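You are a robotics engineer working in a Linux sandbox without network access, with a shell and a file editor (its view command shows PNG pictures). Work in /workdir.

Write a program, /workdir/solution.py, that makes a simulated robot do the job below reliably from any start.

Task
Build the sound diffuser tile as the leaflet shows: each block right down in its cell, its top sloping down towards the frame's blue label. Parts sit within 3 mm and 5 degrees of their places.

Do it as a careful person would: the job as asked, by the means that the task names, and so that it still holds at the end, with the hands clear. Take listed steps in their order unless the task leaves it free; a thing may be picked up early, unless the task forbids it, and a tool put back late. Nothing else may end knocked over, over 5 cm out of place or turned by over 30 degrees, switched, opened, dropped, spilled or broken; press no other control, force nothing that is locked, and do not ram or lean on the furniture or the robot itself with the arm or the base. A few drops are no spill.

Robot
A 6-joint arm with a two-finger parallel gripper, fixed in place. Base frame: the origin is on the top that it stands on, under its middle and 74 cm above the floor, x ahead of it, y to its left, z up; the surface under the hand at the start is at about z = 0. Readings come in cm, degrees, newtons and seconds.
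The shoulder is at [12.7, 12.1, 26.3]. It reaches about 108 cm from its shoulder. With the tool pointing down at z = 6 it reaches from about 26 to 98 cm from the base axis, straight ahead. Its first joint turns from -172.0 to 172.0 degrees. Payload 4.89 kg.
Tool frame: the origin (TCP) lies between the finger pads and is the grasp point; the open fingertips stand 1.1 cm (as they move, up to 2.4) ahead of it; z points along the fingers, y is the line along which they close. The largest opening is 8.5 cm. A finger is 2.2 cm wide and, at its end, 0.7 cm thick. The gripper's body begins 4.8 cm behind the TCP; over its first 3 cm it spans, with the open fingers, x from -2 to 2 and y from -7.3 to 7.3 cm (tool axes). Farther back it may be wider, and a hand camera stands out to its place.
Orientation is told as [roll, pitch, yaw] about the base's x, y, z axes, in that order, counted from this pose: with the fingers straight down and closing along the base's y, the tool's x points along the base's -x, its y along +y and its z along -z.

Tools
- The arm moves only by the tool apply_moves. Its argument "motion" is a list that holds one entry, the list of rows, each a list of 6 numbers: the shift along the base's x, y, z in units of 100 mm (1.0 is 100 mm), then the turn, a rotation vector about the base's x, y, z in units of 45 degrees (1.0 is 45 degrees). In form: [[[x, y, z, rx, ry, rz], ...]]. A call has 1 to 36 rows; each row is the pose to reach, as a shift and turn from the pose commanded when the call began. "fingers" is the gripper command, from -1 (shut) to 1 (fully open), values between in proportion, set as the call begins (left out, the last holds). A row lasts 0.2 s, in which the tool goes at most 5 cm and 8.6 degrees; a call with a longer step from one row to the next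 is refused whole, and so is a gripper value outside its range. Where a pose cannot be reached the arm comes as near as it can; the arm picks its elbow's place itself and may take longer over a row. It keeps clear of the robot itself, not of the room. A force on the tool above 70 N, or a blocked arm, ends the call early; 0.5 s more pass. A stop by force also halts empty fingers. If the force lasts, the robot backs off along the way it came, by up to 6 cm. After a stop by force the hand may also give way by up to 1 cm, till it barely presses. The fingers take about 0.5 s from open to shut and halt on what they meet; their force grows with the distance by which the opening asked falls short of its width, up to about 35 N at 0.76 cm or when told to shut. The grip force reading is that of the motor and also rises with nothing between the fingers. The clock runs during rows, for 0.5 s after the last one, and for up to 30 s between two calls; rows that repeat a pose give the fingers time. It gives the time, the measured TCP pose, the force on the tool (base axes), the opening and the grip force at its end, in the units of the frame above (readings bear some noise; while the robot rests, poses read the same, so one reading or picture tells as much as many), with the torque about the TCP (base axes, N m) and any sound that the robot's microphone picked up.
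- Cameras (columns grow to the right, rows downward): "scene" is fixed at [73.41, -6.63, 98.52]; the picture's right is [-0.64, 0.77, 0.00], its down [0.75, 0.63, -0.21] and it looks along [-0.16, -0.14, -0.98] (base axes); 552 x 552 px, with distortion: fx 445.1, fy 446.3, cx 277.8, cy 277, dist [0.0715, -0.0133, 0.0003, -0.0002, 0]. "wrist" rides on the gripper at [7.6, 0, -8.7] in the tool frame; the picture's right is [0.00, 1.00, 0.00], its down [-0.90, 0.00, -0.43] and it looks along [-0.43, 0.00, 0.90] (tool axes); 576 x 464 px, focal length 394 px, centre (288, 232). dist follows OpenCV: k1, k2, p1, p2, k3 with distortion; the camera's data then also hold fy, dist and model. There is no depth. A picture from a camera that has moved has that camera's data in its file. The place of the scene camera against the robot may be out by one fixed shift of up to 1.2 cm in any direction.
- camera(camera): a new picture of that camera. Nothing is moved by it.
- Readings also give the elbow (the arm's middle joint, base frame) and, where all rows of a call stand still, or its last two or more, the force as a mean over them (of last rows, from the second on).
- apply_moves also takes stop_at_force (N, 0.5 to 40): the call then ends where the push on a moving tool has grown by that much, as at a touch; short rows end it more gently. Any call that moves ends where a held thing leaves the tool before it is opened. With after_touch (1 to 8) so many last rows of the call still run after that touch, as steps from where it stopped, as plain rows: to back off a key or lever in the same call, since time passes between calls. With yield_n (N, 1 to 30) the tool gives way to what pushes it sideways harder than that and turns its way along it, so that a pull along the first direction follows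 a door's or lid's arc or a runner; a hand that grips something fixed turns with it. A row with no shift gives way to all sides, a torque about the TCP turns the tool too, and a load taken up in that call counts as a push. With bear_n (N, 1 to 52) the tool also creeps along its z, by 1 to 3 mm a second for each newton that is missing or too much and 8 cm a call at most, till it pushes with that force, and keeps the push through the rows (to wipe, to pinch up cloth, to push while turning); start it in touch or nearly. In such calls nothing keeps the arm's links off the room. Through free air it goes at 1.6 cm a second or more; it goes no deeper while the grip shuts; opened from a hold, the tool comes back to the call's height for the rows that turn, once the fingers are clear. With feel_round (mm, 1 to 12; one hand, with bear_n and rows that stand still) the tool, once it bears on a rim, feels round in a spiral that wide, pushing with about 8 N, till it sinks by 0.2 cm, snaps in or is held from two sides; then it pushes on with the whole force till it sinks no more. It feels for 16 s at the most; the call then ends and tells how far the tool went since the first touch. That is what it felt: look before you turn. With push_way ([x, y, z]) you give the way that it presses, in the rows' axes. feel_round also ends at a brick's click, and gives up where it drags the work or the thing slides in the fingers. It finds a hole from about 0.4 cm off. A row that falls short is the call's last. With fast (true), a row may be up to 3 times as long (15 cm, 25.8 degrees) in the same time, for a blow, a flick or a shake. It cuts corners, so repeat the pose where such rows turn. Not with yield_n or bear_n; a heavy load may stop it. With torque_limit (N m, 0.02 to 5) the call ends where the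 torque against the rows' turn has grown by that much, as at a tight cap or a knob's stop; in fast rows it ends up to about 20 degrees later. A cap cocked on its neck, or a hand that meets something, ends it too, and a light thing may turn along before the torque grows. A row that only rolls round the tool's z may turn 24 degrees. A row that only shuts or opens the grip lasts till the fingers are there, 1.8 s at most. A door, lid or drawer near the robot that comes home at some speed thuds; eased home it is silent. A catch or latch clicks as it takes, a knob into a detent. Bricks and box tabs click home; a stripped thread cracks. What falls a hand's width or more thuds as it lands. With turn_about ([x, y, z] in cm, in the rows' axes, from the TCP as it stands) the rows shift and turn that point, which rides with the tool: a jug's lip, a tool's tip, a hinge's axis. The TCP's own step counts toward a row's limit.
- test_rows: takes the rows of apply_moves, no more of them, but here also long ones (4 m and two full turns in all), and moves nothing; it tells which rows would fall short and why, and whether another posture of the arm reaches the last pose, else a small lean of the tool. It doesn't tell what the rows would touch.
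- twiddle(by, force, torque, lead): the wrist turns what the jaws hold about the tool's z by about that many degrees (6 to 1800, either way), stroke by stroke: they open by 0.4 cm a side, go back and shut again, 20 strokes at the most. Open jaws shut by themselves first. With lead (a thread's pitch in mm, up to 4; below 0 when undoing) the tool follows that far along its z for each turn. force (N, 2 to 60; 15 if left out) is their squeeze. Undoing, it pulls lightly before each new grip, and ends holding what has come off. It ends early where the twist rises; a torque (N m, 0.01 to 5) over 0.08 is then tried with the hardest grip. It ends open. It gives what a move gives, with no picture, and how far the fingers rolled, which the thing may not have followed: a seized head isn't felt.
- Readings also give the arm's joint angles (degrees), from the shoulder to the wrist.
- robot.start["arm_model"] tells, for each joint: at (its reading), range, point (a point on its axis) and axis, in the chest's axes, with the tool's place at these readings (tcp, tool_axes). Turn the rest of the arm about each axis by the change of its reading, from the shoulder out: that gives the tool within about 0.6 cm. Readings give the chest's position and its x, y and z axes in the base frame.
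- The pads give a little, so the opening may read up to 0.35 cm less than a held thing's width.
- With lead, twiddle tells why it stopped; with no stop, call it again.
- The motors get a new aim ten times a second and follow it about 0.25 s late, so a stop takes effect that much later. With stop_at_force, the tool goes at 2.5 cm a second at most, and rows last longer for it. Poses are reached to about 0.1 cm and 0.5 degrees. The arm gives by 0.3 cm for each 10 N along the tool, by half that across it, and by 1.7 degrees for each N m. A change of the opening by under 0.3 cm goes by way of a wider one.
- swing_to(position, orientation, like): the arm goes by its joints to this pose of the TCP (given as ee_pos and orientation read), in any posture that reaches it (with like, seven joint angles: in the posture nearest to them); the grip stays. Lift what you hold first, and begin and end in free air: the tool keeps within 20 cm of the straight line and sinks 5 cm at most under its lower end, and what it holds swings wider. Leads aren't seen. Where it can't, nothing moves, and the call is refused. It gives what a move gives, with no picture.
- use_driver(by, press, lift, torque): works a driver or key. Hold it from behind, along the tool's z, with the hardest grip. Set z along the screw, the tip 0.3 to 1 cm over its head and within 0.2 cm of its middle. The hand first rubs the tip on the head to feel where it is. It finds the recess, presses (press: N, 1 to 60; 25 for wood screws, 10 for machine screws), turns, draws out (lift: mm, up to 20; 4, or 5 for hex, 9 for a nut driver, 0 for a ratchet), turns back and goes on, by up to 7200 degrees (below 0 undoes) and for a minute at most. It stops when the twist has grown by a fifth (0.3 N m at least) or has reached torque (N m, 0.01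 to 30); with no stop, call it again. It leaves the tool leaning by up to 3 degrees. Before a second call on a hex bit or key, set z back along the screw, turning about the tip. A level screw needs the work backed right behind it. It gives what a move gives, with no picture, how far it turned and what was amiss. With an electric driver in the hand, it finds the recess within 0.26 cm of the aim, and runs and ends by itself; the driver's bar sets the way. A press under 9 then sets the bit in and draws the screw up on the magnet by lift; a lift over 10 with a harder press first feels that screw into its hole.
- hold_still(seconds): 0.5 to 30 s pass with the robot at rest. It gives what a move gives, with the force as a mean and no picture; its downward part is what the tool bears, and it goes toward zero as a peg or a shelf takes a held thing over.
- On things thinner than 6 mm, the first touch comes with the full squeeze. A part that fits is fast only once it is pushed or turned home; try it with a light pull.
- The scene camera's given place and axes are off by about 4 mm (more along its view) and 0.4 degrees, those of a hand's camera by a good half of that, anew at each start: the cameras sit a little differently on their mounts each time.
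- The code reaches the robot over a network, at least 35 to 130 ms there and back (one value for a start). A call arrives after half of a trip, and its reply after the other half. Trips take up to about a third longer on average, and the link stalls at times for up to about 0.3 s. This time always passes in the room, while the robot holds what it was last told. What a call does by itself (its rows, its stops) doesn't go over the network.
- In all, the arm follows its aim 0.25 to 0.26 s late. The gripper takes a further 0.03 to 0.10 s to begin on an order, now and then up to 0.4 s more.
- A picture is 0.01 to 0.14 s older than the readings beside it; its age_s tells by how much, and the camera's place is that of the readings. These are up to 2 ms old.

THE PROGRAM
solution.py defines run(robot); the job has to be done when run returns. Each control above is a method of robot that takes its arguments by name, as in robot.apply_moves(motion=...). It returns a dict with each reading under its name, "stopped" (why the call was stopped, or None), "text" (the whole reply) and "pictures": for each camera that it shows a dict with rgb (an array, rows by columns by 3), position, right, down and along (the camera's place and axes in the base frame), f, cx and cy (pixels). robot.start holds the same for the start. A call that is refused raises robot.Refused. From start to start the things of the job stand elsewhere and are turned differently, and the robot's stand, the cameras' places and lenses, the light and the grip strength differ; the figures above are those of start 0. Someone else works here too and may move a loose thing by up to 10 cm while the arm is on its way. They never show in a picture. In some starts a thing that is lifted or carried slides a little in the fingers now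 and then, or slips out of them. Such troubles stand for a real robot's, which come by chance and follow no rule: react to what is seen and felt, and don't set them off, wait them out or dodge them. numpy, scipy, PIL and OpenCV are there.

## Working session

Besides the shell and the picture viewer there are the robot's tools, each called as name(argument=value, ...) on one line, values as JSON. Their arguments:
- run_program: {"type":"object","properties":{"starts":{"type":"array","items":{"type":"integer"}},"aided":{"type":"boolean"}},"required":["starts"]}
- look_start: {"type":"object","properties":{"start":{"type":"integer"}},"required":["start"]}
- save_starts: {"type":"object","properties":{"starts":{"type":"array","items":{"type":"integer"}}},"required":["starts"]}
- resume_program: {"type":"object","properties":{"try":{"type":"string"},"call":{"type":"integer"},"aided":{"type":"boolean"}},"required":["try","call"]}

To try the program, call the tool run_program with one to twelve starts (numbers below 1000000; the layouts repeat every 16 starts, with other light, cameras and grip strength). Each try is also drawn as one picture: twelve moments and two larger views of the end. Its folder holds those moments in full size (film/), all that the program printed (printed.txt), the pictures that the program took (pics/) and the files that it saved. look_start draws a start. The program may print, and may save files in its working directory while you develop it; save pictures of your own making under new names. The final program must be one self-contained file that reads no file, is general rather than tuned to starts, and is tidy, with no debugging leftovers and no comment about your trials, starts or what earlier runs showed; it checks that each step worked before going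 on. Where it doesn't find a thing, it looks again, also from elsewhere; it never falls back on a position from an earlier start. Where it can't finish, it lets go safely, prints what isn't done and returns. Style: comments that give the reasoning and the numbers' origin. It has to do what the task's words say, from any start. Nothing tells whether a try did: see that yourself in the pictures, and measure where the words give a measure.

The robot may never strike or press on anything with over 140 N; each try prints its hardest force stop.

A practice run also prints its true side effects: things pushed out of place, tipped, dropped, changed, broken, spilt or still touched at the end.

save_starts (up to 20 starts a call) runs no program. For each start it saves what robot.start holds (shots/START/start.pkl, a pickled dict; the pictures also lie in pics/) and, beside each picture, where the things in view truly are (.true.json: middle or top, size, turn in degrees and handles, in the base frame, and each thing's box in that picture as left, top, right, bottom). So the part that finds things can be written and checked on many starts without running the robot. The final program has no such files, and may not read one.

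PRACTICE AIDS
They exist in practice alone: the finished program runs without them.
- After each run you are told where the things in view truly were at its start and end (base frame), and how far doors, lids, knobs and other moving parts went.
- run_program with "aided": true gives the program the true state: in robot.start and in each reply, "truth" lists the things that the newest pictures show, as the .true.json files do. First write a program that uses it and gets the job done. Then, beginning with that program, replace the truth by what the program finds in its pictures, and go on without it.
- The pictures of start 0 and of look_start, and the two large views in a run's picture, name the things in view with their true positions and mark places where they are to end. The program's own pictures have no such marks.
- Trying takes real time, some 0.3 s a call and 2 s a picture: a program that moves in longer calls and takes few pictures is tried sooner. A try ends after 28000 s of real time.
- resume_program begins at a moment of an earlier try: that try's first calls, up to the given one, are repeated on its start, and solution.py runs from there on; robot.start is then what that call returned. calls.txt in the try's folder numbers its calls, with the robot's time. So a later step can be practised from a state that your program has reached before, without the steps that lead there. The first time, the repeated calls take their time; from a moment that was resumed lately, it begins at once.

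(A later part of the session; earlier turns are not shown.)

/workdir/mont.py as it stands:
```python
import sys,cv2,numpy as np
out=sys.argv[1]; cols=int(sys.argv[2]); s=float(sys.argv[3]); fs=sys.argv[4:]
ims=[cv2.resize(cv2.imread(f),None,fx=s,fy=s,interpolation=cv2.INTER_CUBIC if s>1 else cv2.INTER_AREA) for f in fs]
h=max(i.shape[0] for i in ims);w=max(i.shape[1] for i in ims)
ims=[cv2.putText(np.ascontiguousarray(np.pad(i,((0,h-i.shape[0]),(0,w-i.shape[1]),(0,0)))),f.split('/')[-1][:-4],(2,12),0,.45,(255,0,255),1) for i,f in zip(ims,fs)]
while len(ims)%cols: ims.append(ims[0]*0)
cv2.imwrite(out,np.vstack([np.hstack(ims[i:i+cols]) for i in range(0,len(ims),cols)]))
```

```bash
cd /workdir; cat src/e_plan.py
```

```text
# ---------------------------------------------------------------------------------------------
# Planning.

SAFE_HEIGHT = 14.0  # above a block wherever it may have been put, and the bench's other things
HOVER = 8.0  # how far short of a grip the hand stops to look; the whole block is then in view
MOST_TILT = 65  # of the fingers from the vertical; beyond it the wrist comes down among the things
WIDE_PLAY, NARROW_PLAY = 1.0, 0.5  # between each open finger and the block

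ACROSS_SIDES, ACROSS_CORNERS = 4.5, 6.3  # widths of a grip on a block
WALL_OPENING = 3.0  # straddles the frame's wall and leaves the inner finger room in its cell
# What speaks against a grip, in the units of the planner's costs: 1.5 is as bad as a degree of tilt.
SHALLOW, HALFWAY, BY_FOOT, BY_EDGE, ON_SLOPE, ON_CORNERS = 5, 12, 15, 25, 20, 100

Grip = namedtuple("Grip", "pose width cost play", defaults=(0, WIDE_PLAY))  # the tool's pose in the block's axes
Move = namedtuple("Move", "block grip goal cell")  # without a cell, the goal is a place on the bench


def room(tools, points, solids):
    """The least distance that the arm and these points of the hand keep from the solids and the bench."""
    tools = np.reshape(tools, (-1, 4, 4))
    if not reachable(tools).all():
        return -np.inf
    _, balls, radii = arm_shape(tools)
    least = 4.0  # more makes no difference
    for cloud, size in ((put(tools, points), 0), (balls, radii)):
        from_post = np.linalg.norm(cloud[..., :2] - POST, axis=-1) - POST_RADIUS
        least = min(least, (np.minimum(cloud[..., 2], from_post) - size).min())
        low, high = cloud.min(1) - np.max(size) - least, cloud.max(1) + np.max(size) + least
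        for solid in solids:
            near = ((low < solid.max(0)) & (high > solid.min(0))).all(1)
            if near.any():
                least = min(least, (distance_to(solid, cloud[near]) - size).min())
    return least


def way_out(tool, points, height, swings=(0, 4, 10)):
    """The pose above this one at which the points are that high. It is drawn in if the arm can't
    reach it, and swung aside if the arm would meet the post."""
    rise = max(0, height - put(tool, points)[:, 2].min())
    inwards = unit((SHOULDER - tool[:3, 3]) * (1, 1, 0))
    options = [varied(pose(rise * UP + inset * inwards) @ tool, np.r_[0, 0, 0, swing * UP], pose(SHOULDER))
               for inset in (0, 3, 7, 15) for swing in swings]
    margin = min(0.3, room(tool, points, []) - 0.3)
    return next((option for option in options if room(straight(tool, option), points, []) > margin), options[0])


def route(start, goal, points, solids):
    """A clear path that goes up, across and down, or None. The lower the better, as a block may slip
    out. It keeps nearly as much room as its ends have, up to 0.9 cm."""
    margin = min(1.2, room(start, points, solids), room(goal, points, solids)) - 0.3
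    for height, swings in itertools.product(SAFE_HEIGHT + np.array([1, 4, 9, 16, 25]), ((0, 4, 10), (10, 20))):
        first, last = way_out(start, points, height, swings), way_out(goal, points, height, swings)
        if reachable(np.array([first, last])).all():
            up, across, down = straight(start, first), by_joints(first, last), straight(last, goal)
            if (put(across, points)[..., 2].min() > SAFE_HEIGHT and room(across, points, solids) > max(margin, 0.5)
                    and room([*up, *down], points, solids) > margin):
                return np.concatenate([up, across, down])
    return None


def way_to_lookout(start, swing, points):
    """A clear path, or None, to a pose with the first joint at that angle and the hand 45 to 49 cm high,
    above the leaflet. The arm is drawn in as far as the post behind its elbow allows."""
    margin = min(2.0, room(start, points, [POST_HEAD]) - 0.3)
    for lean in (-24, -18, -12, -6, 0):
        path = by_joints(start, tools_at(np.array([[swing, lean, 84 - lean, 84, 90, 0]]))[0])
        if room(path, points, [POST_HEAD]) > margin and room(path[-1], points, [POST_HEAD]) > 2.0:
            return path
    return None


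def viewpoints(target, distance, side, now, points, solids):
    """Clear tool poses from which the hand camera sees the target. Best are those from the given side
    and distance, and among them those that need little turning and leaning."""
    yaw, lean, farther = lattice(np.arange(0, 360, 15), (-30, -15, 0, 12, 24), (1, 1.3)).T
    tools = flat_pose(0, 0, yaw) @ pose(turn=np.outer(lean, (0, 1, 0))) @ TOOL_DOWN
    cameras = tools @ CAMERA_ON_TOOL
    rays = cameras[:, :3, :3] @ unit(np.array([0, -0.12, 1]))  # the fingers hide the picture's lower part
    eyes = target - distance * farther[:, None] * rays
    tools = pose(eyes - cameras[:, :3, 3]) @ tools
    turning = abs(arm_shape(tools)[0] - arm_shape(now[None])[0]).max(1)
    cost = np.degrees(np.arccos((-rays @ unit(side)).clip(-1, 1))) + 0.03 * turning + 0.15 * abs(lean) + 40 * farther
    for k in sorted(np.flatnonzero(reachable(tools, 4)), key=cost.__getitem__):
        if (put(tools[k], points)[:, 2].min() > max(SAFE_HEIGHT, distance / 2) and room(tools[k], points, solids) > 3
                and not any(hides(solid, np.array([target - 5 * rays[k]]), eyes[k], 0) for solid in solids)):
            yield tools[k]


@lru_cache
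def grips(kind):
    """Ways to hold a block. Best are the two sides beside the slope, which are equally high. A grip
    across the corners is the last resort for a block that is hard to get at."""
    height, found = HEIGHT[kind], []
    # A point on the block's axis, how far the fingertips reach beyond it, the tilts for it and a cost.
    holds = ((height - 1.6, 1.0, (0, 180), 0),
             (height - 0.75, 1.0, (0, 180), SHALLOW),  # ends above a neighbour that is one size shorter
             (height / 2, 1.0, (0, 180), HALFWAY),
             (0.8, 1.0, (90, 180), BY_FOOT),  # for a block that is upside down
             (height / 2, -0.8, (60, 120), BY_EDGE))  # above the frame's rim, for a block that lies against it
    for around, tilt, hold in itertools.product(range(0, 360, 45), range(-165, 181, 15), holds):
        level, reach, (least, most), cost = hold
        extra = {90: 0, 0: ON_SLOPE}.get(around % 180, ON_CORNERS)
        width, most = (ACROSS_CORNERS, min(most, 60)) if extra == ON_CORNERS else (ACROSS_SIDES, most)
        # A shallow grip would leave too little of the slope's low side between the pads, and pads
        # that end short of the corners would squeeze the block away.
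        insecure = (extra and cost == SHALLOW) or (extra == ON_CORNERS and reach < 0)
        if least <= abs(tilt) <= most and not insecure:
            at = pose(level * UP, around * UP) @ pose(turn=(0, tilt, 0)) @ TOOL_DOWN
            grip = Grip(at @ pose((0, 0, reach - fingertip(width))), width, cost + extra)
            if distance_to(block_shape(kind), put(grip.pose, hand_points(width + 2 * NARROW_PLAY))).min() > 0.3:
                found.append(grip)
    return found


def plain_grips(kind):
    """The two shallow grips from straight above, which suit every cell."""
    return [grip for grip in grips(kind) if grip.cost == SHALLOW and tilt_of(grip.pose) < 1]


def tilt_of(tool):
    """How far the tool's z is from pointing straight down."""
    return np.degrees(np.arccos(np.clip(-tool[2, 2], -1, 1)))


def backed_off(tool, distance):
    return tool @ pose(np.multiply.outer(distance, -UP))


def has_room(where, grip, play, solids, margin):
    """Whether the hand can come to a block at that pose, and leave with it or without it. For each
    millimetre of the margin, the joints keep a degree to spare."""
    tool = where @ grip.pose
    empty, loaded = backed_off(tool, np.linspace(0, HOVER, 5)), raised(tool, np.linspace(0, 4, 3))
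    return (tilt_of(tool) < MOST_TILT and reachable(np.concatenate([empty, loaded]), 10 * min(margin, 0.25)).all()
            and room(loaded, hand_points(grip.width), solids) > min(margin, 0.25)
            and room(empty, hand_points(grip.width + 2 * play), solids) > margin)


class Bench:
    """What the robot knows of its surroundings, and what it can do there."""

    def __init__(self):
        self.leaflet = self.frame = None
        self.plan, self.placed = {}, {}  # the kind of block for each cell, and in each cell
        self.loose, self.clutter, self.views = [], [], []
        self.caprice = 0  # random cost, so that a way that has failed isn't taken again and again

    @property
    def furniture(self):
        return [PLATE, POST_HEAD, *put(self.leaflet, [RISER_SHAPE, SHEET_SHAPE, WALL_SHAPE, *NEIGHBOUR_SHAPES])]

    def blocks(self, *without):
        """All blocks but these loose ones and the ones in these cells."""
        seated = [Block(kind, self.frame @ cell_pose(cell))
                  for cell, kind in self.placed.items() if cell not in without]
        return seated + [block for block in self.loose if block not in without]

    def solids(self, *without):
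        frame = [] if self.frame is None else [put(self.frame, FRAME_SHAPE)]
        return self.furniture + frame + [block.solid for block in self.blocks(*without)]

    def open_cells(self):
        """The cells still to be filled, in the leaflet's order."""
        return [cell for kind in HEIGHT for cell in self.plan if self.plan[cell] == kind and cell not in self.placed]

    @property
    def due(self):
        return self.plan[self.open_cells()[0]]

    def remove(self, block):
        self.loose.remove(block)
        for view in self.views:
            view.blank(block.solid)

    def block_fit(self, kind, views, near, without=None):
        """The leaflet shows all the blocks' colours, so its pixels are left out."""
        lookalikes = [block.solid for block in self.blocks(without) if block.kind == kind]
        return BlockFit(kind, views, near, self.solids(without), lookalikes + [put(self.leaflet, SHEET_SHAPE)])

    def is_seated(self, cell, views):
        """Whether the views show the cell's block right down and sloping the right way. A block
        that is counted as placed stays so where taller ones hide it."""
        seat, kind = self.frame @ cell_pose(cell), self.plan[cell]
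        middle = Block(kind, seat).middle
        fit = self.block_fit(kind, views, middle, cell)
        # The cell holds it to within a millimetre sideways, but it may stand proud or jam askew.
        upright = fit.best_of(quarter_turns(seat), np.array([0.05, 0.05, 0.3, 2, 2, 1]), seat)
        # Among taller blocks too little of it shows to tell a leaning pose from an upright one.
        where, quality = upright if cell in self.placed else fit.or_leaning(upright, middle)
        note("seat", cell, quality, upright[1], fit.fill(seat), (inverse(seat) @ where)[:3, 3], angle_between(where, seat))
        in_place = gap_between(where, seat) < 0.3 and angle_between(where, seat) < 5  # as the task has it
        return (quality > POOR_FIT and in_place) or (cell in self.placed and fit.fill(seat)[1] < 0.6)

    def could_stand(self, block, area):
        """A fit may stray onto a glint of the furniture or of the floor, where no block can be. Of the
        28 cm2 within 3 cm of a block's middle, about three quarters have to be bench."""
        under = np.linalg.norm(area[:, :2] - block.middle[:2], axis=1) < 3
        return under.sum() > 20 and all(distance_to(solid, block.middle) > 0.5 for solid in self.furniture)

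    def find_blocks(self):
        """Finds the loose blocks and the clutter in the survey's views. Gives the kinds still missing."""
        self.loose = []
        wanted = [self.plan[cell] for cell in self.open_cells()]
        area = bench_top(self.views, self.leaflet)
        # White comes last, as other things look like it. Fallen blocks are sought, and poor fits
        # taken, only if some are missing.
        for fallen, kind in itertools.product((False, True), ("red", "teal", "yellow", "white")):
            if kind not in wanted:
                continue
            heights = np.arange(SIDE / 2, 12, 1.5) if fallen else [HEIGHT[kind] / 2]
            points = np.concatenate([area + height * UP for height in heights])
            on_tile = distance_to(put(self.frame, FRAME_SHAPE), points * (1, 1, 0)) < 1
            vacant = np.all([distance_to(solid, points) > 1 for solid in self.solids()], 0)
            points = points[vacant & (on_tile | (points[:, 2] < 6))]  # no block's middle is higher on the bench
            known = [put(self.leaflet, SHEET_SHAPE)] + [block.solid for block in self.blocks()]
            found = []
            for spot in colour_spots(kind, self.views, points, known):
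                if all(distance_to(block.solid, spot) > 0.5 for block in self.loose):
                    fit = self.block_fit(kind, self.views, spot)
                    where, quality = fit.any_pose(spot) if fallen else fit.resting(spot, [0])
                    note("   cand", kind, fallen, Block(kind, where).middle, where[2, 2], quality, fit.fill(where))
                    block = Block(kind, where, self.views)
                    if self.could_stand(block, area) and quality > (FAIR_FIT if fallen else LIKELY_FIT):
                        found.append((quality, block))
                        self.loose.append(block)
            for _, block in sorted(found, key=lambda result: -result[0]):
                if kind in wanted:
                    wanted.remove(kind)
                else:
                    self.loose.remove(block)
        self.clutter = find_clutter(self.views, area, self.solids())
        return wanted

    def free_spots(self, block):
        """Places on bare wood, within easy reach and with room all round for the open hand (6.5 cm).
        Those near the block and the frame come first."""
        spots = put(self.leaflet, lattice(np.arange(-45, 46, 3), np.arange(-48, -11, 3), [0]))
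        reach = np.linalg.norm(spots[:, :2] - SHOULDER[:2], axis=1)
        gaps = np.min([distance_to(solid, spots + UP) for solid in self.solids(block)], 0)
        patches = (spots[:, None] + lattice(*[np.arange(-6, 7, 2)] * 2, [0])).reshape(-1, 3)
        wood = seen = 0
        for view in self.views:
            visible = in_sight(view, patches, self.solids(), 0.5)
            wood = wood + visible * sample(view.colour["wood"], view.project(patches))
            seen = seen + visible * sample(view.open, view.project(patches))
        bare = (wood > 0.6 * np.maximum(seen, 1)).reshape(len(spots), -1).mean(1) > 0.95
        way = np.linalg.norm(spots - block.middle, axis=1) + np.linalg.norm(spots - self.frame[:3, 3], axis=1)
        cost = way - 4 * gaps.clip(0, 10) + self.caprice * RANDOM.random(len(spots))
        return [spots[k] for k in np.argsort(cost) if bare[k] and gaps[k] > 6.5 and 38 < reach[k] < 82]

    def ways_to_take(self, block, tight=False, without=()):
        """The grips that can be had on a block where it is, best first. From above the camera sees
        the block's lit top. A tight grip ignores the clutter, whose boxes are coarse."""
        def cost(grip):
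            tool = block.pose @ grip.pose
            tilts = 1.5 * tilt_of(tool) + 0.4 * tilt_of(tool @ CAMERA_ON_TOOL)
            return grip.cost + tilts + self.caprice * RANDOM.random()

        clutter, play, margin = ([], NARROW_PLAY, 0.15) if tight else (self.clutter, WIDE_PLAY, 0.5)
        solids = self.solids(block, *without) + clutter
        return (grip._replace(play=play) for grip in sorted(grips(block.kind), key=cost)
                if has_room(block.pose, grip, play, solids, margin))

    def fits_cell(self, kind, grip, goal, solids, margin=0.25):
        """Whether a block that is held so can be lowered into its cell. The push has to be nearly along
        the fingers, or the block would swing between the pads."""
        shaft = put(raised(goal, np.array([2.0, 5.0, 8.0])), skin(block_shape(kind), 1.2))
        return (grip.width == ACROSS_SIDES and tilt_of(goal @ grip.pose) < 32
                and min(distance_to(solid, shaft).min() for solid in solids) > margin
                and has_room(goal, grip, NARROW_PLAY, solids, margin))

    def move_to_cell(self, block, ways, margin=0.25):
        for grip in ways:
            for cell in self.open_cells():
                goal = self.frame @ cell_pose(cell)
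                if self.plan[cell] == block.kind and self.fits_cell(block.kind, grip, goal, self.solids(block), margin):
                    return Move(block, grip, goal, cell)
        return None

    def move_aside(self, block, ways, keep_clear=()):
        """A move that stands the block up at a free spot, where it can be gripped anew from straight
        above. Failing that, a fallen block is laid on a side, so that the next move can stand it up."""
        solids, ways = self.solids(block) + self.clutter + list(keep_clear), list(ways)
        spots = [spot for spot in self.free_spots(block)
                 if all(distance_to(solid, spot + UP) > 6.5 for solid in keep_clear)]
        upright, _, *sides = resting_poses(block.kind)
        for rest in [upright] + sides * bool(block.pose[2, 2] < 0.9):
            if rest is upright:
                enough, next_grips = all, plain_grips(block.kind)
            else:
                enough, next_grips = any, [grip for grip in grips(block.kind) if grip.cost in (0, ON_SLOPE)
                                           and max(tilt_of(grip.pose), tilt_of(rest @ grip.pose)) < 50]
            fitting = [grip for grip in ways if tilt_of(rest @ grip.pose) < MOST_TILT]
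            for grip, spot in itertools.product(fitting[:12], spots[:10]):
                goals = flat_pose(spot[0], spot[1], np.arange(0, 360, 20.0)) @ rest
                turning = abs(arm_shape(goals @ grip.pose)[0] - arm_shape((block.pose @ grip.pose)[None])[0]).sum(1)
                for goal in goals[np.argsort(turning)]:
                    if has_room(goal, grip, WIDE_PLAY, solids, 0.5) and enough(
                            has_room(goal, next_grip, WIDE_PLAY, solids, 0.7) for next_grip in next_grips):
                        return Move(block, grip, goal, None)
        return None

    def useful_moves(self):
        """Best first: clear the tile of whatever has fallen on it; set in a block of the kind that is
        due; bring one to where it can be gripped for that; clear away its neighbours. None where a
        move isn't possible."""
        due = sorted((block for block in self.loose if block.kind == self.due),
                     key=lambda block: gap_between(block.pose, self.frame) + self.caprice * RANDOM.random())
        on_tile = [block for block in self.loose
                   if distance_to(put(self.frame, FRAME_SHAPE), skin(block.solid, 1.0) * (1, 1, 0)).min() < -0.5]
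        for block, tight in itertools.product(on_tile, (False, True)):
            yield self.move_aside(block, self.ways_to_take(block, tight))
        for tight, choose, block in itertools.product((False, True), (self.move_to_cell, self.move_aside), due):
            yield choose(block, self.ways_to_take(block, tight))
        for block in on_tile + due:
            for grip in itertools.islice(self.ways_to_take(block, True, self.loose), 6):
                for other, tight in itertools.product(self.loose, (False, True)):
                    if other is not block and not has_room(block.pose, grip, grip.play, [other.solid], 0.15):
                        yield self.move_aside(other, self.ways_to_take(other, tight), [block.solid, other.solid])

    def next_move(self):
        move = next(filter(None, self.useful_moves()), None)
        if not move:
            raise Setback(f"no {self.due} block can be gripped")
        return move

    def frame_has_room(self, frame):
        """Whether every open cell could be filled from straight above with the frame at that pose."""
        return all(any(self.fits_cell(self.plan[cell], grip, frame @ cell_pose(cell), self.furniture)
                       for grip in plain_grips(self.plan[cell]))
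                   for cell in self.open_cells())

    def better_frame_pose(self):
        """The nearest pose of the frame that has room, with 0.4 cm to spare towards the leaflet. It is
        turned by no more than 16 degrees, about half of what the task allows."""
        changes = lattice((0, -2, 2), np.arange(-12, 0, 0.5), [0], [0], [0], (0, -8, 8, -16, 16))
        cost = np.linalg.norm(changes[:, :2], axis=1) + 0.04 * abs(changes[:, 5])
        pivot = flat_pose(*self.frame[:2, 3], yaw_of(self.leaflet))
        for change in changes[np.argsort(cost)]:
            if self.frame_has_room(varied(self.frame, change, pivot)):
                goal = varied(self.frame, change - (0, 0.4, 0, 0, 0, 0), pivot)
                if self.frame_has_room(goal):
                    return goal
        raise Setback("there is no room for the hand over the frame")

    def wall_grip(self, goal):
        """A tool pose in the frame's axes that pinches its outer wall at an empty cell, as far
        ahead in the way of the pull as may be."""
        solids = self.furniture + [block.solid for block in self.blocks()]
        options = []
        for (row, column), flip in itertools.product(CELLS, (0, 180)):
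            x, y = cell_pose((row, column))[:2, 3]
            if (row, column) not in self.placed:
                if row in (0, ROWS - 1):
                    options.append(flat_pose(x, np.sign(y) * (FRAME_Y - WALL / 2), flip))
                if column in (0, COLUMNS - 1):
                    options.append(flat_pose(np.sign(x) * (FRAME_X - WALL / 2), y, 90 + flip))
        pull = (inverse(self.frame) @ goal)[:3, 3]
        for option in sorted(options, key=lambda option: -unit(option[:3, 3]) @ pull):
            grip = raised(option @ TOOL_DOWN, FLOOR + 0.45 + fingertip(WALL))  # the tips stay off the cell's floor
            tools = np.concatenate([raised(frame @ grip, np.linspace(0, HOVER, 5)) for frame in (self.frame, goal)])
            if reachable(tools, 2.5).all() and room(tools, hand_points(WALL_OPENING), solids) > 0.6:
                return grip
        raise Setback("the frame can't be gripped")
```

```bash
cd /workdir; cat src/c_vision.py
```

```text
# ---------------------------------------------------------------------------------------------
# Pictures.

def ramp(value, no, yes):
    """A soft threshold: 0 at `no`, 1 at `yes`."""
    return np.clip((value - no) / (yes - no), 0, 1)


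def sample(image, pixels, border=cv2.BORDER_CONSTANT):
    """The image's values at pixel positions of any array shape. OpenCV wants them in short rows."""
    flat = pixels.reshape(-1, 2).astype(np.float32).clip(-9999, 9999)
    padded = np.pad(flat, ((0, 1024 - len(flat) % 1024), (0, 0))).reshape(-1, 1024, 2)
    values = cv2.remap(image, padded, None, cv2.INTER_LINEAR, borderMode=border)
    return values.reshape((-1,) + image.shape[2:])[:len(flat)].reshape(pixels.shape[:-1] + image.shape[2:])


class Camera:
    """What is learnt about a camera: how it truly sits, and what colour the bench has in it."""

    def __init__(self, shift):
        self.spread = np.array([shift] * 3 + [0.4] * 3)  # how far its given pose may be off, as described
        self.error = np.zeros(6)
        self.wood = None


class View:
    """One picture, undistorted, with its pose and a map of each colour that the job knows."""

    def __init__(self, picture, camera, tool, opening, on_hand):
        self.camera, self.on_hand = camera, on_hand
        self.given = pose_of_axes(picture["position"], picture["right"], picture["down"], picture["along"])
        self.tool = self.given @ inverse(CAMERA_ON_TOOL) if on_hand else tool
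        # OpenCV counts from the first pixel's middle, the camera's data from its corner.
        self.lens = np.array([[picture["f"], 0, picture["cx"] - 0.5],
                              [0, picture.get("fy", picture["f"]), picture["cy"] - 0.5], [0, 0, 1]])
        image = np.asarray(picture["rgb"], np.float32)
        if picture.get("dist") is not None:
            image = cv2.undistort(image, self.lens, np.asarray(picture["dist"], float))
        self.image = cv2.GaussianBlur(image, (0, 0), 0.7)  # takes the grain off but keeps the edges
        self.open = self._unhidden(opening) * (image.max(2) > 0)
        self.colour = {name: share * self.open for name, share in self._colours().items()}

    def _unhidden(self, opening):
        """One where the robot doesn't stand in the camera's way. It is drawn over 2 cm too thick in
        the scene camera's picture, whose place may be off by that much."""
        if self.on_hand:
            hidden = self.outline(put(self.tool, np.array(finger_solids(opening))), 5)
        else:
            hidden = np.zeros(self.image.shape[:2], np.uint8)
            _, balls, radii = arm_shape(self.tool[None])
            hand = put(self.tool, hand_points(round(opening))[::5])
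            centres, radii = np.vstack([balls[0], hand]), np.r_[radii + 2.5, np.full(len(hand), 2.2)]
            depths = put(inverse(self.given), centres)[:, 2]
            for pixel, radius, depth in zip(self.project(centres), radii, depths):
                if depth > radius:
                    cv2.circle(hidden, tuple(int(p) for p in pixel), int(radius * self.lens[0, 0] / depth), 1, -1)
        hidden[:3] = hidden[-3:] = hidden[:, :3] = hidden[:, -3:] = 1
        return (1 - hidden).astype(np.float32)

    def _colours(self):
        """Colours are judged by log ratios against the bench's wood, so that light and cast drop out.
        Each limit lies in the gap between the ratios that the paints have in light and in shade."""
        logs = np.log(self.image + 4)
        tone = np.dstack([logs[..., 0] - logs[..., 1], logs[..., 1] - logs[..., 2], logs[..., 1]])
        woody = (abs(tone[..., 0] - 0.3) < 0.22) & (abs(tone[..., 1] - 0.55) < 0.25) & (tone[..., 2] > 4.1)
        if self.camera.wood is None or woody.mean() > 0.3:
            self.camera.wood = np.median(tone[woody], 0) if woody.any() else np.array([0.27, 0.45, 4.85])
        red, warm, light = np.moveaxis((tone - self.camera.wood).astype(np.float32), 2, 0)
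        # Wood, white and black lie on one line of these ratios; teal and red lie to either side.
        aside = red - 0.55 * np.minimum(warm, 0.15)
        # Shade is lit by the wood around it and so looks warmer.
        warmth = warm + 0.2 * light
        plain = ramp(abs(aside), 0.24, 0.14)
        blue = ramp(warm, -0.62, -0.78)
        return {"yellow": ramp(warmth, 0.17, 0.33) * ramp(abs(red - 0.1), 0.35, 0.25) * ramp(light, -1.9, -1.5),
                "teal": ramp(aside, -0.16, -0.3) * ramp(warm, -0.62, -0.5) * ramp(light, -2.4, -2.0),
                "white": ramp(warmth, -0.09, -0.19) * plain * ramp(light, -1.45, -1.1) * (1 - blue),
                "red": ramp(aside, 0.18, 0.32) * ramp(warmth, 0.25, 0.1),
                "blue": blue,
                "paper": ramp(warm, -0.23, -0.28) * plain * ramp(light, -0.7, -0.4) * (1 - blue),
                "dark": ramp(light, -0.85, -1.2) * ramp(warmth, -0.2, -0.35) * ramp(abs(aside), 0.3, 0.2) * (1 - blue),
                "wood": ramp(abs(warmth), 0.22, 0.14) * plain * ramp(light, -1.2, -0.8)}

    def blank(self, solid):
        """Leaves out the pixels of a thing that has since been taken away."""
        rest = 1 - self.outline([solid], 2)
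        for image in (self.open, *self.colour.values()):
            image *= rest

    def share(self, colours):
        """The map of pixels that have any of these colours, or with "not" in front, none of them."""
        share = np.max([self.colour[name] for name in colours.split() if name != "not"], 0)
        return self.open - share if colours.startswith("not") else share

    def pose(self, error=None):
        error = self.camera.error if error is None else error
        return self.given @ pose(error[:3], error[3:])

    def project(self, points, error=None):
        """Pixels of points; those behind the camera land far outside the picture."""
        camera = self.pose(error)
        local = (points - camera[:3, 3]) @ (camera[:3, :3] @ self.lens.T)
        return np.where(local[..., 2:] > 0.5, local[..., :2] / np.maximum(local[..., 2:], 0.5), -5000)

    def outline(self, solids, grown=0):
        """A mask of the pixels that these solids cover."""
        mask = np.zeros(self.image.shape[:2], np.uint8)
        for solid in solids:
            pixels = self.project(solid)
            if pixels.min() <= -5000 and len(solid) == 8:
                pixels = self.project(skin(solid, 3.0))
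            pixels = pixels[pixels.min(1) > -5000]
            if len(pixels) > 2:
                cv2.fillConvexPoly(mask, cv2.convexHull(pixels.clip(-9999, 9999).round().astype(np.int32)), 1)
        return cv2.dilate(mask, np.ones((2 * grown + 1,) * 2, np.uint8))

    def nearest_edges(self, pixels, normals, reach, darkening):
        """How far along each normal the likeliest edge lies, and its contrast per pixel. Where an
        edge is said to be darkening, only steps from light to dark count."""
        steps = np.arange(-reach - 2, reach + 3)
        line = pixels[:, None] + steps[:, None] * normals[:, None]
        sideways = normals[:, None, ::-1] * (1, -1)
        profile = sum(sample(self.image, line + side * sideways, cv2.BORDER_REPLICATE) for side in (-1.5, 0, 1.5)) / 3
        slope = (profile[:, 2:] - profile[:, :-2]) / 2
        fall = np.maximum(-slope.sum(2), 0) / np.sqrt(3)
        contrast = np.where(darkening[:, None], fall, np.linalg.norm(slope, axis=2))
        before, here, after = contrast[:, :-2], contrast[:, 1:-1], contrast[:, 2:]
        merit = np.where((here >= before) & (here > after), here * np.exp(-0.5 * (steps[2:-2] / reach) ** 2), 0)
        best = np.arange(len(pixels)), merit.argmax(1)
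        before, here, after = before[best], here[best], after[best]
        within_pixel = 0.5 * (before - after) / np.minimum(before - 2 * here + after, -1e-6)
        return steps[2:-2][best[1]] + within_pixel, np.where(merit[best] > 0, here, 0)


# ---------------------------------------------------------------------------------------------
# Fitting shapes to pictures: by colours for a wide search, then by edges for the last half millimetre.

# A spread tells how far a pose may be off: three shifts and three turns. A fit's reaches tell how many
# pixels from its shape it seeks edges, round by round.
ON_BENCH = np.array([1, 1, 0, 0, 0, 1])  # the ways in which a thing that rests on the bench can differ
# A fit's quality is about 0.85 on a block in plain view and up to 0.6 on glare or paper. The more
# reason there is to expect a block, and the less of it can be seen, the less is asked.
GOOD_FIT = 0.82  # no other way of lying needs to be tried
LIKELY_FIT = 0.76  # a block, wherever it is found
FAIR_FIT = 0.66  # a block that is known to be missing
POOR_FIT = 0.6  # a block at the place where it should be
HIDDEN_FIT = 0.45  # a block between the fingers


def climb(score, where, pivot, spread, rounds=7, count=150):
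    """The best-scoring pose near the given one, by random guesses that close in on it."""
    mean, spread = np.zeros(6), np.asarray(spread, float)
    for _ in range(rounds):
        guesses = mean + RANDOM.normal(size=(count, 6)) * spread
        guesses[0] = mean
        scores = score(varied(where, guesses, pivot))
        best = guesses[np.argsort(-scores)[:count // 8]]
        mean, spread = best.mean(0), 0.75 * best.std(0) + 0.3 * spread
    return varied(where, best[0], pivot), scores.max()


def agreement(views, marks, poses):
    """For each pose and view, how well marks (point, colour) agree with it: -1 to 1, 0 if unseen."""
    total = np.zeros((len(poses), len(views)))
    for colour in {colour for _, colour in marks}:
        points = put(poses, [point for point, its in marks if its == colour])
        for k, view in enumerate(views):
            total[:, k] += sample(2 * view.share(colour) - view.open, view.project(points)).sum(1)
    return total / len(marks)


def find_marks(views, marks, anchor, colour):
    """The flat pose that fits the marks best. Poses are tried that put the anchor, a point of the
    thing, on a patch of its rare colour."""
    seeds = []
    for view in views:
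        pixels = np.argwhere(view.share(colour) > 0.6)[:, ::-1]
        camera = view.pose()
        rays = np.c_[pixels, np.ones(len(pixels))] @ inverse(view.lens).T @ camera[:3, :3].T
        rays = rays[rays[:, 2] < -0.2]
        seeds.append(camera[:2, 3] + rays[:, :2] / rays[:, 2:] * (anchor[2] - camera[2, 3]))
    seeds = np.unique(np.round(np.concatenate(seeds)), axis=0)
    if not len(seeds):
        return None, 0
    seeds = RANDOM.permutation(seeds)[:1200]  # one per cm2 of colour, and no more than memory allows
    yaws = np.arange(0, 360, 6.0)
    poses = (flat_pose(seeds[:, :1], seeds[:, 1:], yaws) @ pose((-anchor[0], -anchor[1], 0))).reshape(-1, 4, 4)

    def score(guesses):
        return agreement(views, marks, guesses).sum(1)

    tops = poses[np.argsort(-score(poses))[:6]]
    where, _ = max((climb(score, top, top @ pose(anchor), ON_BENCH * (0.8, 0.8, 0, 0, 0, 4)) for top in tops),
                   key=lambda result: result[1])
    return where, agreement(views, marks, where[None]).max()


def fit_edges(views, edges, where, pivot, spread, visible, reaches=(4, 3, 2, 2), calibrate=False):
    """Moves a shape till its edges lie on those of the pictures (Gauss-Newton, with the spread as a
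    prior). Gives the pose and the share of the visible edge points that found an edge. With
    calibrate, the camera's error is fitted too."""
    points, directions, darkening = edges
    camera = views[0].camera
    prior = np.r_[np.zeros(6), np.zeros(6) if calibrate else camera.error]
    scale = np.r_[spread, camera.spread * calibrate]
    state, free = np.r_[np.zeros(6), camera.error], np.flatnonzero(scale)

    def misses(guess):
        world = put(varied(where, guess[:6], pivot), points)
        return np.concatenate([(view.project(world[chosen], guess[6:]) * normals).sum(1) - offsets
                               for view, chosen, normals, offsets in found])

    for reach in reaches:
        now, found, expected = varied(where, state[:6], pivot), [], 0
        world = put(now, points)
        for view in views:
            pixels = view.project(world, state[6:])
            chosen = np.flatnonzero((sample(view.open, pixels) > 0.99) & visible(view, now, world))
            ahead = view.project(put(now, points[chosen] + 0.1 * directions[chosen]), state[6:])
            normals = unit(ahead - pixels[chosen])[:, ::-1] * (1, -1)
            shifts, contrast = view.nearest_edges(pixels[chosen], normals, reach, darkening[chosen])
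            clear = contrast > 2.5  # above the cameras' grain
            # Blur spreads a bright rim half a pixel into the dark beside it.
            offsets = (pixels[chosen] * normals).sum(1) + shifts - 0.5 * darkening[chosen]
            found.append((view, chosen[clear], normals[clear], offsets[clear]))
            expected += len(chosen)
        if expected < 20:  # under two edges' worth
            return where, 0.0
        for _ in range(3):
            miss = misses(state)
            slopes = np.column_stack([(misses(state + 1e-3 * np.eye(12)[k]) - miss) / 1e-3 for k in free])
            # Neighbouring points err alike, so each counts as good to 1 px only; strays fade out.
            weights = 1 / (1 + (miss / (0.25 * reach)) ** 2)
            state[free] -= np.linalg.solve(slopes.T * weights @ slopes + np.diag(scale[free] ** -2.0),
                                           slopes.T @ (weights * miss) + (state - prior)[free] / scale[free] ** 2)
    if calibrate:
        camera.error = state[6:]
    # An edge is met within 0.8 px, or from close by within the 0.3 mm by which edges are rounded.
    slack = max(0.8, 0.03 * views[0].lens[0, 0] / np.linalg.norm(views[0].pose()[:3, 3] - world.mean(0)))
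    return varied(where, state[:6], pivot), np.exp(-0.5 * (misses(state) / slack) ** 2).sum() / expected


def in_sight(view, points, solids, margin=0.2):
    """Which points none of the solids hides."""
    eye, seen = view.pose()[:3, 3], np.ones(len(points), bool)
    for solid in solids:
        seen &= ~hides(solid, points, eye, margin)
    return seen


@lru_cache
def block_edges(kind):
    shape = block_shape(kind)
    points, directions = along_lines(shape[EDGES[:, 0]], shape[EDGES[:, 1]])
    return points, directions, np.zeros(len(points), bool)


def freedom(kind, where):
    """How a fit may vary a block's pose: one that lies flat on the bench stays so."""
    flat = np.sort(abs(put(where, block_shape(kind))[:, 2]))[3] < 0.05
    return np.array([0.3, 0.3, 0.3, 3, 3, 3]) * (ON_BENCH if flat else 1)


class BlockFit:
    """Compares a block with pictures, leaving out what other solids hide or might be taken for it."""

    def __init__(self, kind, views, near, solids, lookalikes):
        self.kind, self.views, self.solids, self.shape = kind, views, solids, block_shape(kind)
        self.counts, self.sums = [], []
        for view in views:
            eye = view.pose()[:3, 3]
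            cloud = near + lattice(*[(-3, 0, 3)] * 3)
< truncated 80 characters >ny()
                      and np.linalg.norm(solid.mean(0) - eye) < np.linalg.norm(near - eye)]
            counts = view.open * (1 - view.outline(fronts + lookalikes, 1))
            self.counts.append(counts)
            self.sums.append(np.cumsum((2 * view.colour[kind] - 1) * counts, 1, dtype=np.float32))

    def cover(self, poses):
        """Pixels of the block's colour within its outline, less the others there. The sum over the
        outline's area is taken along its border (Green's theorem), for many poses at once."""
        total, steps = 0, (np.arange(8)[:, None] + 0.5) / 8
        for view, sums in zip(self.views, self.sums):
            pixels = view.project(put(poses, self.shape))
            first, second = (pixels[:, FACES[:, k + 2]] - pixels[:, FACES[:, k]] for k in (0, 1))
            border = (first[..., 0] * second[..., 1] > first[..., 1] * second[..., 0]) @ FACE_EDGES
            a, b = pixels[:, EDGES[:, 0], None], pixels[:, EDGES[:, 1], None]
            means = sample(sums, a + steps * (b - a) - (0.5, 0), cv2.BORDER_REPLICATE).mean(2)
            total = total + (border * means * (b - a)[..., 0, 1]).sum(1) * (pixels.min((1, 2)) > -5000)
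        return total

    def fill(self, where):
        """The share of the outline that has the block's colour, and the share that can be seen."""
        coloured = counted = 0.0
        seen = []
        for view, counts in zip(self.views, self.counts):
            inside = view.outline([put(where, self.shape)]) * counts
            coloured, counted = coloured + (inside * view.colour[self.kind]).sum(), counted + inside.sum()
            seen.append(sample(counts, view.project(put(where, skin(self.shape, 1.5)))).mean())
        return coloured / max(counted, 1), max(seen)

    def on_edges(self, where, pivot, spread, reaches):
        def visible(view, now, points):
            return in_sight(view, points, self.solids) & in_sight(view, points, [put(now, self.shape)], -0.01)

        close = [view for view in self.views if view.on_hand] or self.views
        return fit_edges(close, block_edges(self.kind), where, pivot, spread, visible, reaches)

    def polish(self, where, pivot, spread, reaches=(4, 3, 2, 2)):
        """The pose that fits the edges, and a quality from 0 to 1."""
        where, support = self.on_edges(where, pivot, spread, reaches)
        # In shade, a pale block takes the colour of the wood; then its edges have to speak for it.
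        return where, max((support + self.fill(where)[0]) / 2, 0.8 * support)

    def best_of(self, starts, spread, pivot=None, reaches=(4, 3, 2, 2)):
        """Of several starting poses, the one that fits best once it is polished, with its quality."""
        results = [self.polish(start, self.middle(start) if pivot is None else pivot, spread, reaches)
                   for start in starts]
        covers = self.cover(np.array([where for where, _ in results]))
        # A pose that leaves some of the colour outside its outline may still meet all its edges.
        return results[np.argmax([quality for _, quality in results] + 0.5 * covers / max(abs(covers).max(), 1))]

    def middle(self, where):
        return pose(put(where, self.shape).mean(0))

    def _search(self, starts, spread):
        climbed = sorted((climb(self.cover, start, self.middle(start), spread) for start in starts),
                         key=lambda result: -result[1])
        return self.best_of([where for where, _ in climbed[:6]], spread, reaches=(6, 4, 3, 2, 2))

    def resting(self, near, faces):
        """The best pose on one of these faces. Each quarter turn gets its own guess, as they differ
        only by the slope."""
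        starts, offsets = [], np.arange(-2, 2.1, 0.8)
        x, y, yaw = lattice(near[0] + offsets, near[1] + offsets, np.arange(0, 360, 10)).T
        for face in faces:
            poses = flat_pose(x, y, yaw) @ resting_poses(self.kind)[face]
            covers = self.cover(poses)
            quarters = (yaw - yaw[covers.argmax()] + 45) % 360 // 90
            starts += [poses[np.where(quarters == k, covers, -np.inf).argmax()] for k in range(4)]
        return self._search(starts, ON_BENCH * (0.5, 0.5, 0, 0, 0, 5))

    def leaning(self, near):
        """The best pose of any kind, for a block that has come down on other things."""
        turns = Rotation.random(6000, RANDOM).as_rotvec(degrees=True)
        poses = pose(near + RANDOM.normal(size=turns.shape), turns) @ pose(-self.shape.mean(0))
        spread = np.array([0.8, 0.8, 0.8, 12, 12, 12])
        tops = poses[np.argsort(-self.cover(poses))[:12]]
        where, _ = max((climb(self.cover, top, self.middle(top), spread, 12) for top in tops), key=lambda r: r[1])
        # Poses that are alike but for the slope.
        alike = Rotation.create_group("O" if self.kind == "yellow" else "D4").as_rotvec(degrees=True)
        middle = self.shape.mean(0)
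        where, quality = self._search(where @ pose(middle, alike) @ pose(-middle), spread / 2)
        points = put(where, skin(self.shape, 0.8))
        gap = min(distance_to(solid, points).min() for solid in self.solids)
        # It can neither float nor sink in, but for the depth of a cell: the frame counts as solid.
        return where, quality * (FLOOR - RIM < gap < 0.5 and points[:, 2].min() > -0.5)

    def or_leaning(self, found, near):
        """A pose and its quality, unless that is short of good and a leaning pose does clearly better.
        It has to be clearly so, as the freer fit can mimic the other."""
        other = self.leaning(near) if found[1] < GOOD_FIT else found
        return other if other[1] > found[1] + 0.06 else found

    def any_pose(self, near):
        """Upright if that fits well, else lying, else leaning."""
        upright = self.resting(near, [0])
        lying = self.resting(near, range(1, 6)) if upright[1] < GOOD_FIT else upright
        return self.or_leaning(lying if lying[1] > upright[1] + 0.03 else upright, near)

    def in_fingers(self, where, tool):
        """The pose of a held block, and the share of its edges that is met; from so close, gloss spoils
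        its colour. It may have slid by up to 3 cm, the length of the pads. Seen from one side, a swung
        block looks much like a shifted one, so what its weight doesn't explain counts against a pose."""
        pads, down = tool @ pose((0, 0, 1.2)), unit(-tool[2, :3] * (1, 0, 1))
        spread = np.array([0.3, 0.08, 0.3, 0.5, 3, 0.5])  # the pads fix one shift and two turns
        slides = RANDOM.normal(size=(150, 6)) * (0.2, 0, 0.1, 0, 4, 0)
        slides[:, :3] += np.outer(np.linspace(-0.6, 3, 150), down)
        fits = [self.on_edges(where, pads, spread, (4, 3, 2, 2))]
        fits += [self.on_edges(start, pads, spread, (10, 6, 4, 2, 2)) for start in varied(where, slides, pads)]
        poses, supports = map(np.array, zip(*fits))
        changes = inverse(pads) @ poses @ inverse(where) @ pads
        slid = np.maximum(changes[:, :3, 3] @ down, 0)
        strayed = np.linalg.norm(changes[:, :3, 3] - np.outer(slid, down), axis=1)
        return fits[np.argmax(supports - 0.02 * slid - 0.3 * strayed - 0.015 * abs(turn_of(changes)[:, 1]))]


def bench_top(views, leaflet):
    """Points of the bench, a centimetre apart: the convex hull of the largest patch of wood
    between the wall and 62 cm in front of the leaflet, which is more than the bench is deep."""
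    x, y = np.arange(-70, 71), np.arange(-62, 17)
    points = put(leaflet, lattice(x, y, [0]))
    wood = sum(sample(2 * view.colour["wood"] - view.open, view.project(points)) for view in views)
    wood = cv2.morphologyEx((wood > 0.3).astype(np.uint8).reshape(len(x), len(y)), cv2.MORPH_OPEN, np.ones((3, 3)))
    patches, _ = cv2.findContours(wood, cv2.RETR_EXTERNAL, cv2.CHAIN_APPROX_SIMPLE)
    if not patches:
        raise Setback("the bench can't be made out")
    return points[cv2.fillConvexPoly(0 * wood, cv2.convexHull(max(patches, key=cv2.contourArea)), 1).ravel() > 0]


def find_clutter(views, top, known):
    """Boxes round whatever else stands on the bench: places where no view looks through to its wood.
    Their height is not known, so they are taken to be as tall as the tallest block."""
    points = top + 5 * UP  # shadows lie lower, and so do things that only the fingertips could meet
    hidden = seen = 0
    for view in views:
        counts = view.open * view.outline([top]) * (1 - view.outline(known, 4))
        hidden = hidden + sample(counts * (1 - view.colour["wood"]), view.project(points))
        seen = seen + sample(counts, view.project(points))
    apart = np.all([distance_to(solid, top + UP) > 2.5 for solid in known], 0)
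    taken = top[apart & (hidden > np.maximum(0.8 * seen, 0.8)), :2]
    squares, hits = np.unique(taken // 3 * 3, axis=0, return_counts=True)
    return [box((x, x + 3), (y, y + 3), (0, 12)) for x, y in squares[hits > 1]]


def colour_spots(kind, views, points, known):
    """Those points, best first, around which the views agree on the kind's colour."""
    ball = np.vstack([np.eye(3), -np.eye(3)]) * 1.3  # fits inside even the shortest block
    ring = put(flat_pose(0, 0, np.arange(0, 360, 30)), [(8, 0, 0)])[:, 0]  # goes round even the longest
    coloured = seen = around = seen_around = 0
    for view in views:
        counts = view.open * (1 - view.outline(known, 1))
        maps = np.dstack([view.colour[kind] * counts, counts])
        inner, outer = (sample(maps, view.project(points[:, None] + shape)).mean(1).T for shape in (ball, ring))
        coloured, seen = coloured + inner[0], seen + inner[1]
        around, seen_around = around + inner[1] * outer[0], seen_around + inner[1] * outer[1]
    # One view alone can't tell how far off a patch of colour is, so it gives half of the votes.
    votes = coloured / np.maximum(seen, 2) + 0.02 * coloured
    # Neighbours fill up to a quarter of the ring; the edge of a pale wall or floor fills half of it.
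    votes[around > 0.4 * seen_around] = 0
    spots = []
    while len(spots) < 20 and votes.max() > 0.4:
        nearby = np.linalg.norm(points - points[votes.argmax()], axis=1)
        spots.append(points[(nearby < 3) & (votes > 0.9 * votes.max())].mean(0))
        votes[nearby < 4.5] = 0
    return spots


def find_leaflet(views):
    """Looks for what any such leaflet shows: a map of coloured cells in a brown border, on a sheet
    of white paper that stands on wood. Places are told along and up the sheet."""
    def ring(x, y):
        return [point for side in (-1, 1) for point in [*lattice([side * x], np.linspace(-y, y, 5)),
                                                        *lattice(np.linspace(-x, x, 6), [side * y])]]

    marks = [(on_map(cell) + offset, "yellow teal red dark")
             for cell in CELLS for offset in lattice((-0.7, 0.7), (-0.7, 0.7))]
    marks += [(MAP_MIDDLE + point, "not paper") for point in ring(6.3, 4.7)]
    marks += [(MAP_MIDDLE + point, "paper") for point in ring(7.6, 5.75)]
    marks += [((0, 15) + point, "paper") for point in ring(20.3, 14.4)]
    marks += [((0, 15) + point, "not paper") for point in ring(21.8, 15.8)]
    marks = [(on_sheet(*point), colour) for point, colour in marks]
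    return find_marks(views, marks, on_sheet(*MAP_MIDDLE), "yellow teal red")


def read_map(view, leaflet):
    """The kind of block for each cell that gets one, or None if a cell can't be made out. An empty cell
    and a white block are both printed grey: a quarter and three quarters as bright as the paper."""
    def mean(image, places):
        return sample(image, view.project(put(leaflet, [on_sheet(*place) for place in places]))).mean()

    plan, paper = {}, mean(view.image, MAP_MIDDLE + lattice((-7.6, 7.6), (-3, 0, 3)))
    for cell in CELLS:
        places = on_map(cell) + lattice((-0.4, 0, 0.4), (-0.4, 0, 0.4))
        shares = {kind: mean(view.colour[kind], places) for kind in ("yellow", "teal", "red")}
        grey = mean(view.open, places) - sum(shares.values())
        bright = ramp(mean(view.image, places) / paper, 0.35, 0.55)
        shares.update(white=grey * bright, empty=grey * (1 - bright))
        best = max(shares, key=shares.get)
        if not shares[best] > 0.75:
            return None
        if best != "empty":
            plan[cell] = best
    return plan


def tile_marks(placed):
    """What the frame shows with these cells filled."""
    marks = [((along, -FRAME_Y + LABEL_WIDTH / 2, RIM), "blue") for along in np.linspace(-5.3, 5.3, 12)]
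    marks += [((along, side * (FRAME_Y - WALL / 2), RIM), "wood") for along in (-9, -7, 7, 9) for side in (-1, 1)]
    marks += [((side * (FRAME_X - WALL / 2), along, RIM), "wood") for along in (-6, -2, 2, 6) for side in (-1, 1)]
    for cell in CELLS:
        height, colour = (HEIGHT[placed[cell]] - 0.5, placed[cell]) if cell in placed else (0.7, "dark")
        marks += [(point, colour) for point in put(cell_pose(cell), lattice((-0.9, 0.9), (-0.9, 0.9), (height,)))]
    return marks


def tile_agreement(views, frame, placed):
    return agreement(views, tile_marks(placed), frame[None]).max()


def fit_tile(views, frame, placed, solids, spread, reaches=(6, 4, 3, 2, 2), calibrate=False):
    """Fits the frame by the rims of its empty cells, its outline, its label and the blocks in it."""
    def ring(corners, **spacing):
        return along_lines(corners, np.roll(corners, -1, axis=0), **spacing)

    rim = box((-CELL / 2, CELL / 2), (-CELL / 2, CELL / 2), (RIM - FLOOR,) * 2)[:4]
    label = box((-LABEL_X, LABEL_X), (-FRAME_Y, LABEL_WIDTH - FRAME_Y), (RIM,) * 2)[:4]
    parts = [ring(put(cell_pose(cell), rim), spacing=0.55, end_gap=0.6) for cell in CELLS if cell not in placed]
    rims = sum(len(points) for points, _ in parts)
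    parts += [ring(FRAME_SHAPE[4:], spacing=0.6), ring(label, end_gap=0.25)]
    parts += [(put(cell_pose(cell), block_edges(kind)[0][::2]), block_edges(kind)[1][::2])
              for cell, kind in placed.items()]
    points, directions = (np.concatenate(column) for column in zip(*parts))
    on_rim = np.arange(len(points)) < rims
    above_rim = points[:, 2] > RIM - 0.01
    within_wall = (abs(points[:, :2]) < (FRAME_X - 1.5, FRAME_Y - 1.5)).all(1)
    points[on_rim & within_wall, 2] = DIVIDER

    def visible(view, now, world):
        own = [put(now @ cell_pose(cell), block_shape(kind)) for cell, kind in placed.items()]
        # Where a cell's wall shows as a thin strip, its upper and lower edges blur into one.
        pixels = view.project(world)
        normals = unit(view.project(put(now, points + 0.1 * directions)) - pixels)[:, ::-1] * (1, -1)
        wall = ((view.project(world - (RIM - FLOOR) * UP) - pixels) * normals).sum(1)
        blurred = on_rim & (wall > 0) & (wall < 5)
        return above_rim & ~blurred & in_sight(view, world, solids) & in_sight(view, world, own, -0.01)

    return fit_edges(views, (points, directions, on_rim), frame, frame, spread, visible, reaches, calibrate)
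```

```bash
cd /workdir; cat runs/039_start212/printed.txt; echo; sed -n 80,172p runs/039_start212/calls.txt | cut -c1-170; cat pics_at.py; cat mk.sh; cat dbg.py; cat fin.sh
```

```text
Looking again: the block slipped out.
Looking again: the block in the fingers can't be made out.
Looking again: the block doesn't reach the bench.
Looking again: the block doesn't reach the bench.
Looking again: the block doesn't reach the bench.
Looking again: the block doesn't reach the bench.
Looking again: the block doesn't reach the bench.
Looking again: the block slipped out.
Looking again: a teal block is not where it was.
Looking again: the block slipped out.
Looking again: the block slipped out.
Looking again: a white block is not where it was.
Looking again: the block slipped out.
The tile is built.

80 181.1 s apply_moves
81 181.2 s camera
82 181.4 s camera
83 184.6 s apply_moves
84 184.7 s camera
85 187.9 s apply_moves
86 188.0 s camera
87 188.2 s camera
88 222.8 s apply_moves
89 223.0 s camera
90 229.4 s apply_moves
91 233.3 s apply_moves
92 233.4 s camera
93 235.2 s apply_moves
94 236.9 s apply_moves
95 240.8 s apply_moves
96 245.1 s apply_moves
97 245.2 s camera
98 249.6 s apply_moves
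99 249.7 s camera
100 256.3 s apply_moves
101 260.4 s apply_moves
102 260.5 s camera
103 265.9 s apply_moves
104 267.5 s apply_moves
105 267.7 s camera
106 273.1 s apply_moves
107 274.6 s apply_moves
108 274.7 s camera
109 280.0 s apply_moves
110 281.7 s apply_moves
111 282.7 s apply_moves
112 282.8 s camera
113 288.7 s apply_moves
114 292.9 s apply_moves
115 293.0 s camera
116 298.9 s apply_moves
117 300.5 s apply_moves
118 300.7 s camera
119 306.3 s apply_moves
120 307.8 s apply_moves
121 307.9 s camera
122 314.0 s apply_moves
123 315.6 s apply_moves
124 316.6 s apply_moves
125 316.8 s camera
126 322.2 s apply_moves
127 326.4 s apply_moves
128 326.5 s camera
129 332.3 s apply_moves
130 334.0 s apply_moves
131 334.1 s camera
132 339.4 s apply_moves
133 341.1 s apply_moves
134 341.2 s camera
135 347.0 s apply_moves
136 348.6 s apply_moves
137 349.6 s apply_moves
138 349.8 s camera
139 355.4 s apply_moves
140 359.5 s apply_moves
141 359.6 s camera
142 365.4 s apply_moves
143 367.1 s apply_moves
144 367.2 s camera
145 372.6 s apply_moves
146 374.2 s apply_moves
147 374.4 s camera
148 379.5 s apply_moves
149 381.1 s apply_moves
150 382.2 s apply_moves
151 382.3 s camera
152 388.1 s apply_moves
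153 392.3 s apply_moves
154 392.4 s camera
155 397.5 s apply_moves
156 399.1 s apply_moves
157 399.2 s camera
158 404.3 s apply_moves
159 405.9 s apply_moves
160 406.1 s camera
161 411.1 s apply_moves
162 412.8 s apply_moves
163 414.8 s apply_moves
164 415.0 s camera
165 417.7 s apply_moves
166 418.8 s apply_moves
167 420.4 s apply_moves
168 424.5 s apply_moves
169 424.6 s camera
170 424.8 s camera
171 429.2 s apply_moves
172 433.4 s apply_moves
import sys,re,glob
# pictures of a run taken between two robot times
def pics_at(run,t0,t1):
    calls=[l.split() for l in open(f'/workdir/runs/{run}/calls.txt')]
    cams=[float(c[1]) for c in calls if c[-1]=='camera']
    fs=sorted(glob.glob(f'/workdir/runs/{run}/pics/*.png'),key=lambda f:int(f.split('/')[-1].split('_')[0]))
    fs=[f for f in fs if int(f.split('/')[-1].split('_')[0])>0]
    fs=fs[len(fs)-len(cams):]
    return [f for f,t in zip(fs,cams) if t0<=t<=t1]
if __name__=='__main__': print(' '.join(pics_at(sys.argv[1],float(sys.argv[2]),float(sys.argv[3]))))
#!/bin/bash
# usage: mk.sh [extra files]  -> solution.py
cd /workdir; cat src/[a-y]_*.py "$@" > solution.py


import time as _t
np.set_printoptions(precision=2, suppress=True, linewidth=250, legacy='1.25')
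_T0 = _t.time(); _ARM = []
def note(*a):
    with open('log.txt', 'a') as f:
        print(f"{_t.time()-_T0:.0f}s t={_ARM[-1].reply['time'] if _ARM else 0:.0f}", *[f"{x:.2f}" if isinstance(x, (float, np.floating)) else x for x in a], file=f)
_init = Arm.__init__
def _i(self, robot): _init(self, robot); _ARM.append(self)
Arm.__init__ = _i
_rd = Arm._read
def _r(self, reply): _rd(self, reply); self.reply = reply
Arm._read = _r
#!/bin/bash
cd /workdir; cat src/[a-y]_*.py | grep -v '^\s*note(' > solution.py
python -m py_compile solution.py && echo compiles
awk 'length>120{print FILENAME": "FNR" "length}' solution.py
python -m pyflakes solution.py 2>/dev/null
grep -n -i -E "note\(|truth|open\(|start [0-9]|layout|trial|earlier|debug" solution.py
```

```bash
cd /workdir; python mont.py v/a.png 4 0.62 $(python pics_at.py 039_start212 205 300); python pics_at.py 039_start212 205 300
```

```text
/workdir/runs/039_start212/pics/111_wrist.png /workdir/runs/039_start212/pics/114_wrist.png /workdir/runs/039_start212/pics/120_wrist.png /workdir/runs/039_start212/pics/123_wrist.png /workdir/runs/039_start212/pics/126_wrist.png /workdir/runs/039_start212/pics/130_wrist.png /workdir/runs/039_start212/pics/133_wrist.png /workdir/runs/039_start212/pics/138_wrist.png /workdir/runs/039_start212/pics/141_wrist.png
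```

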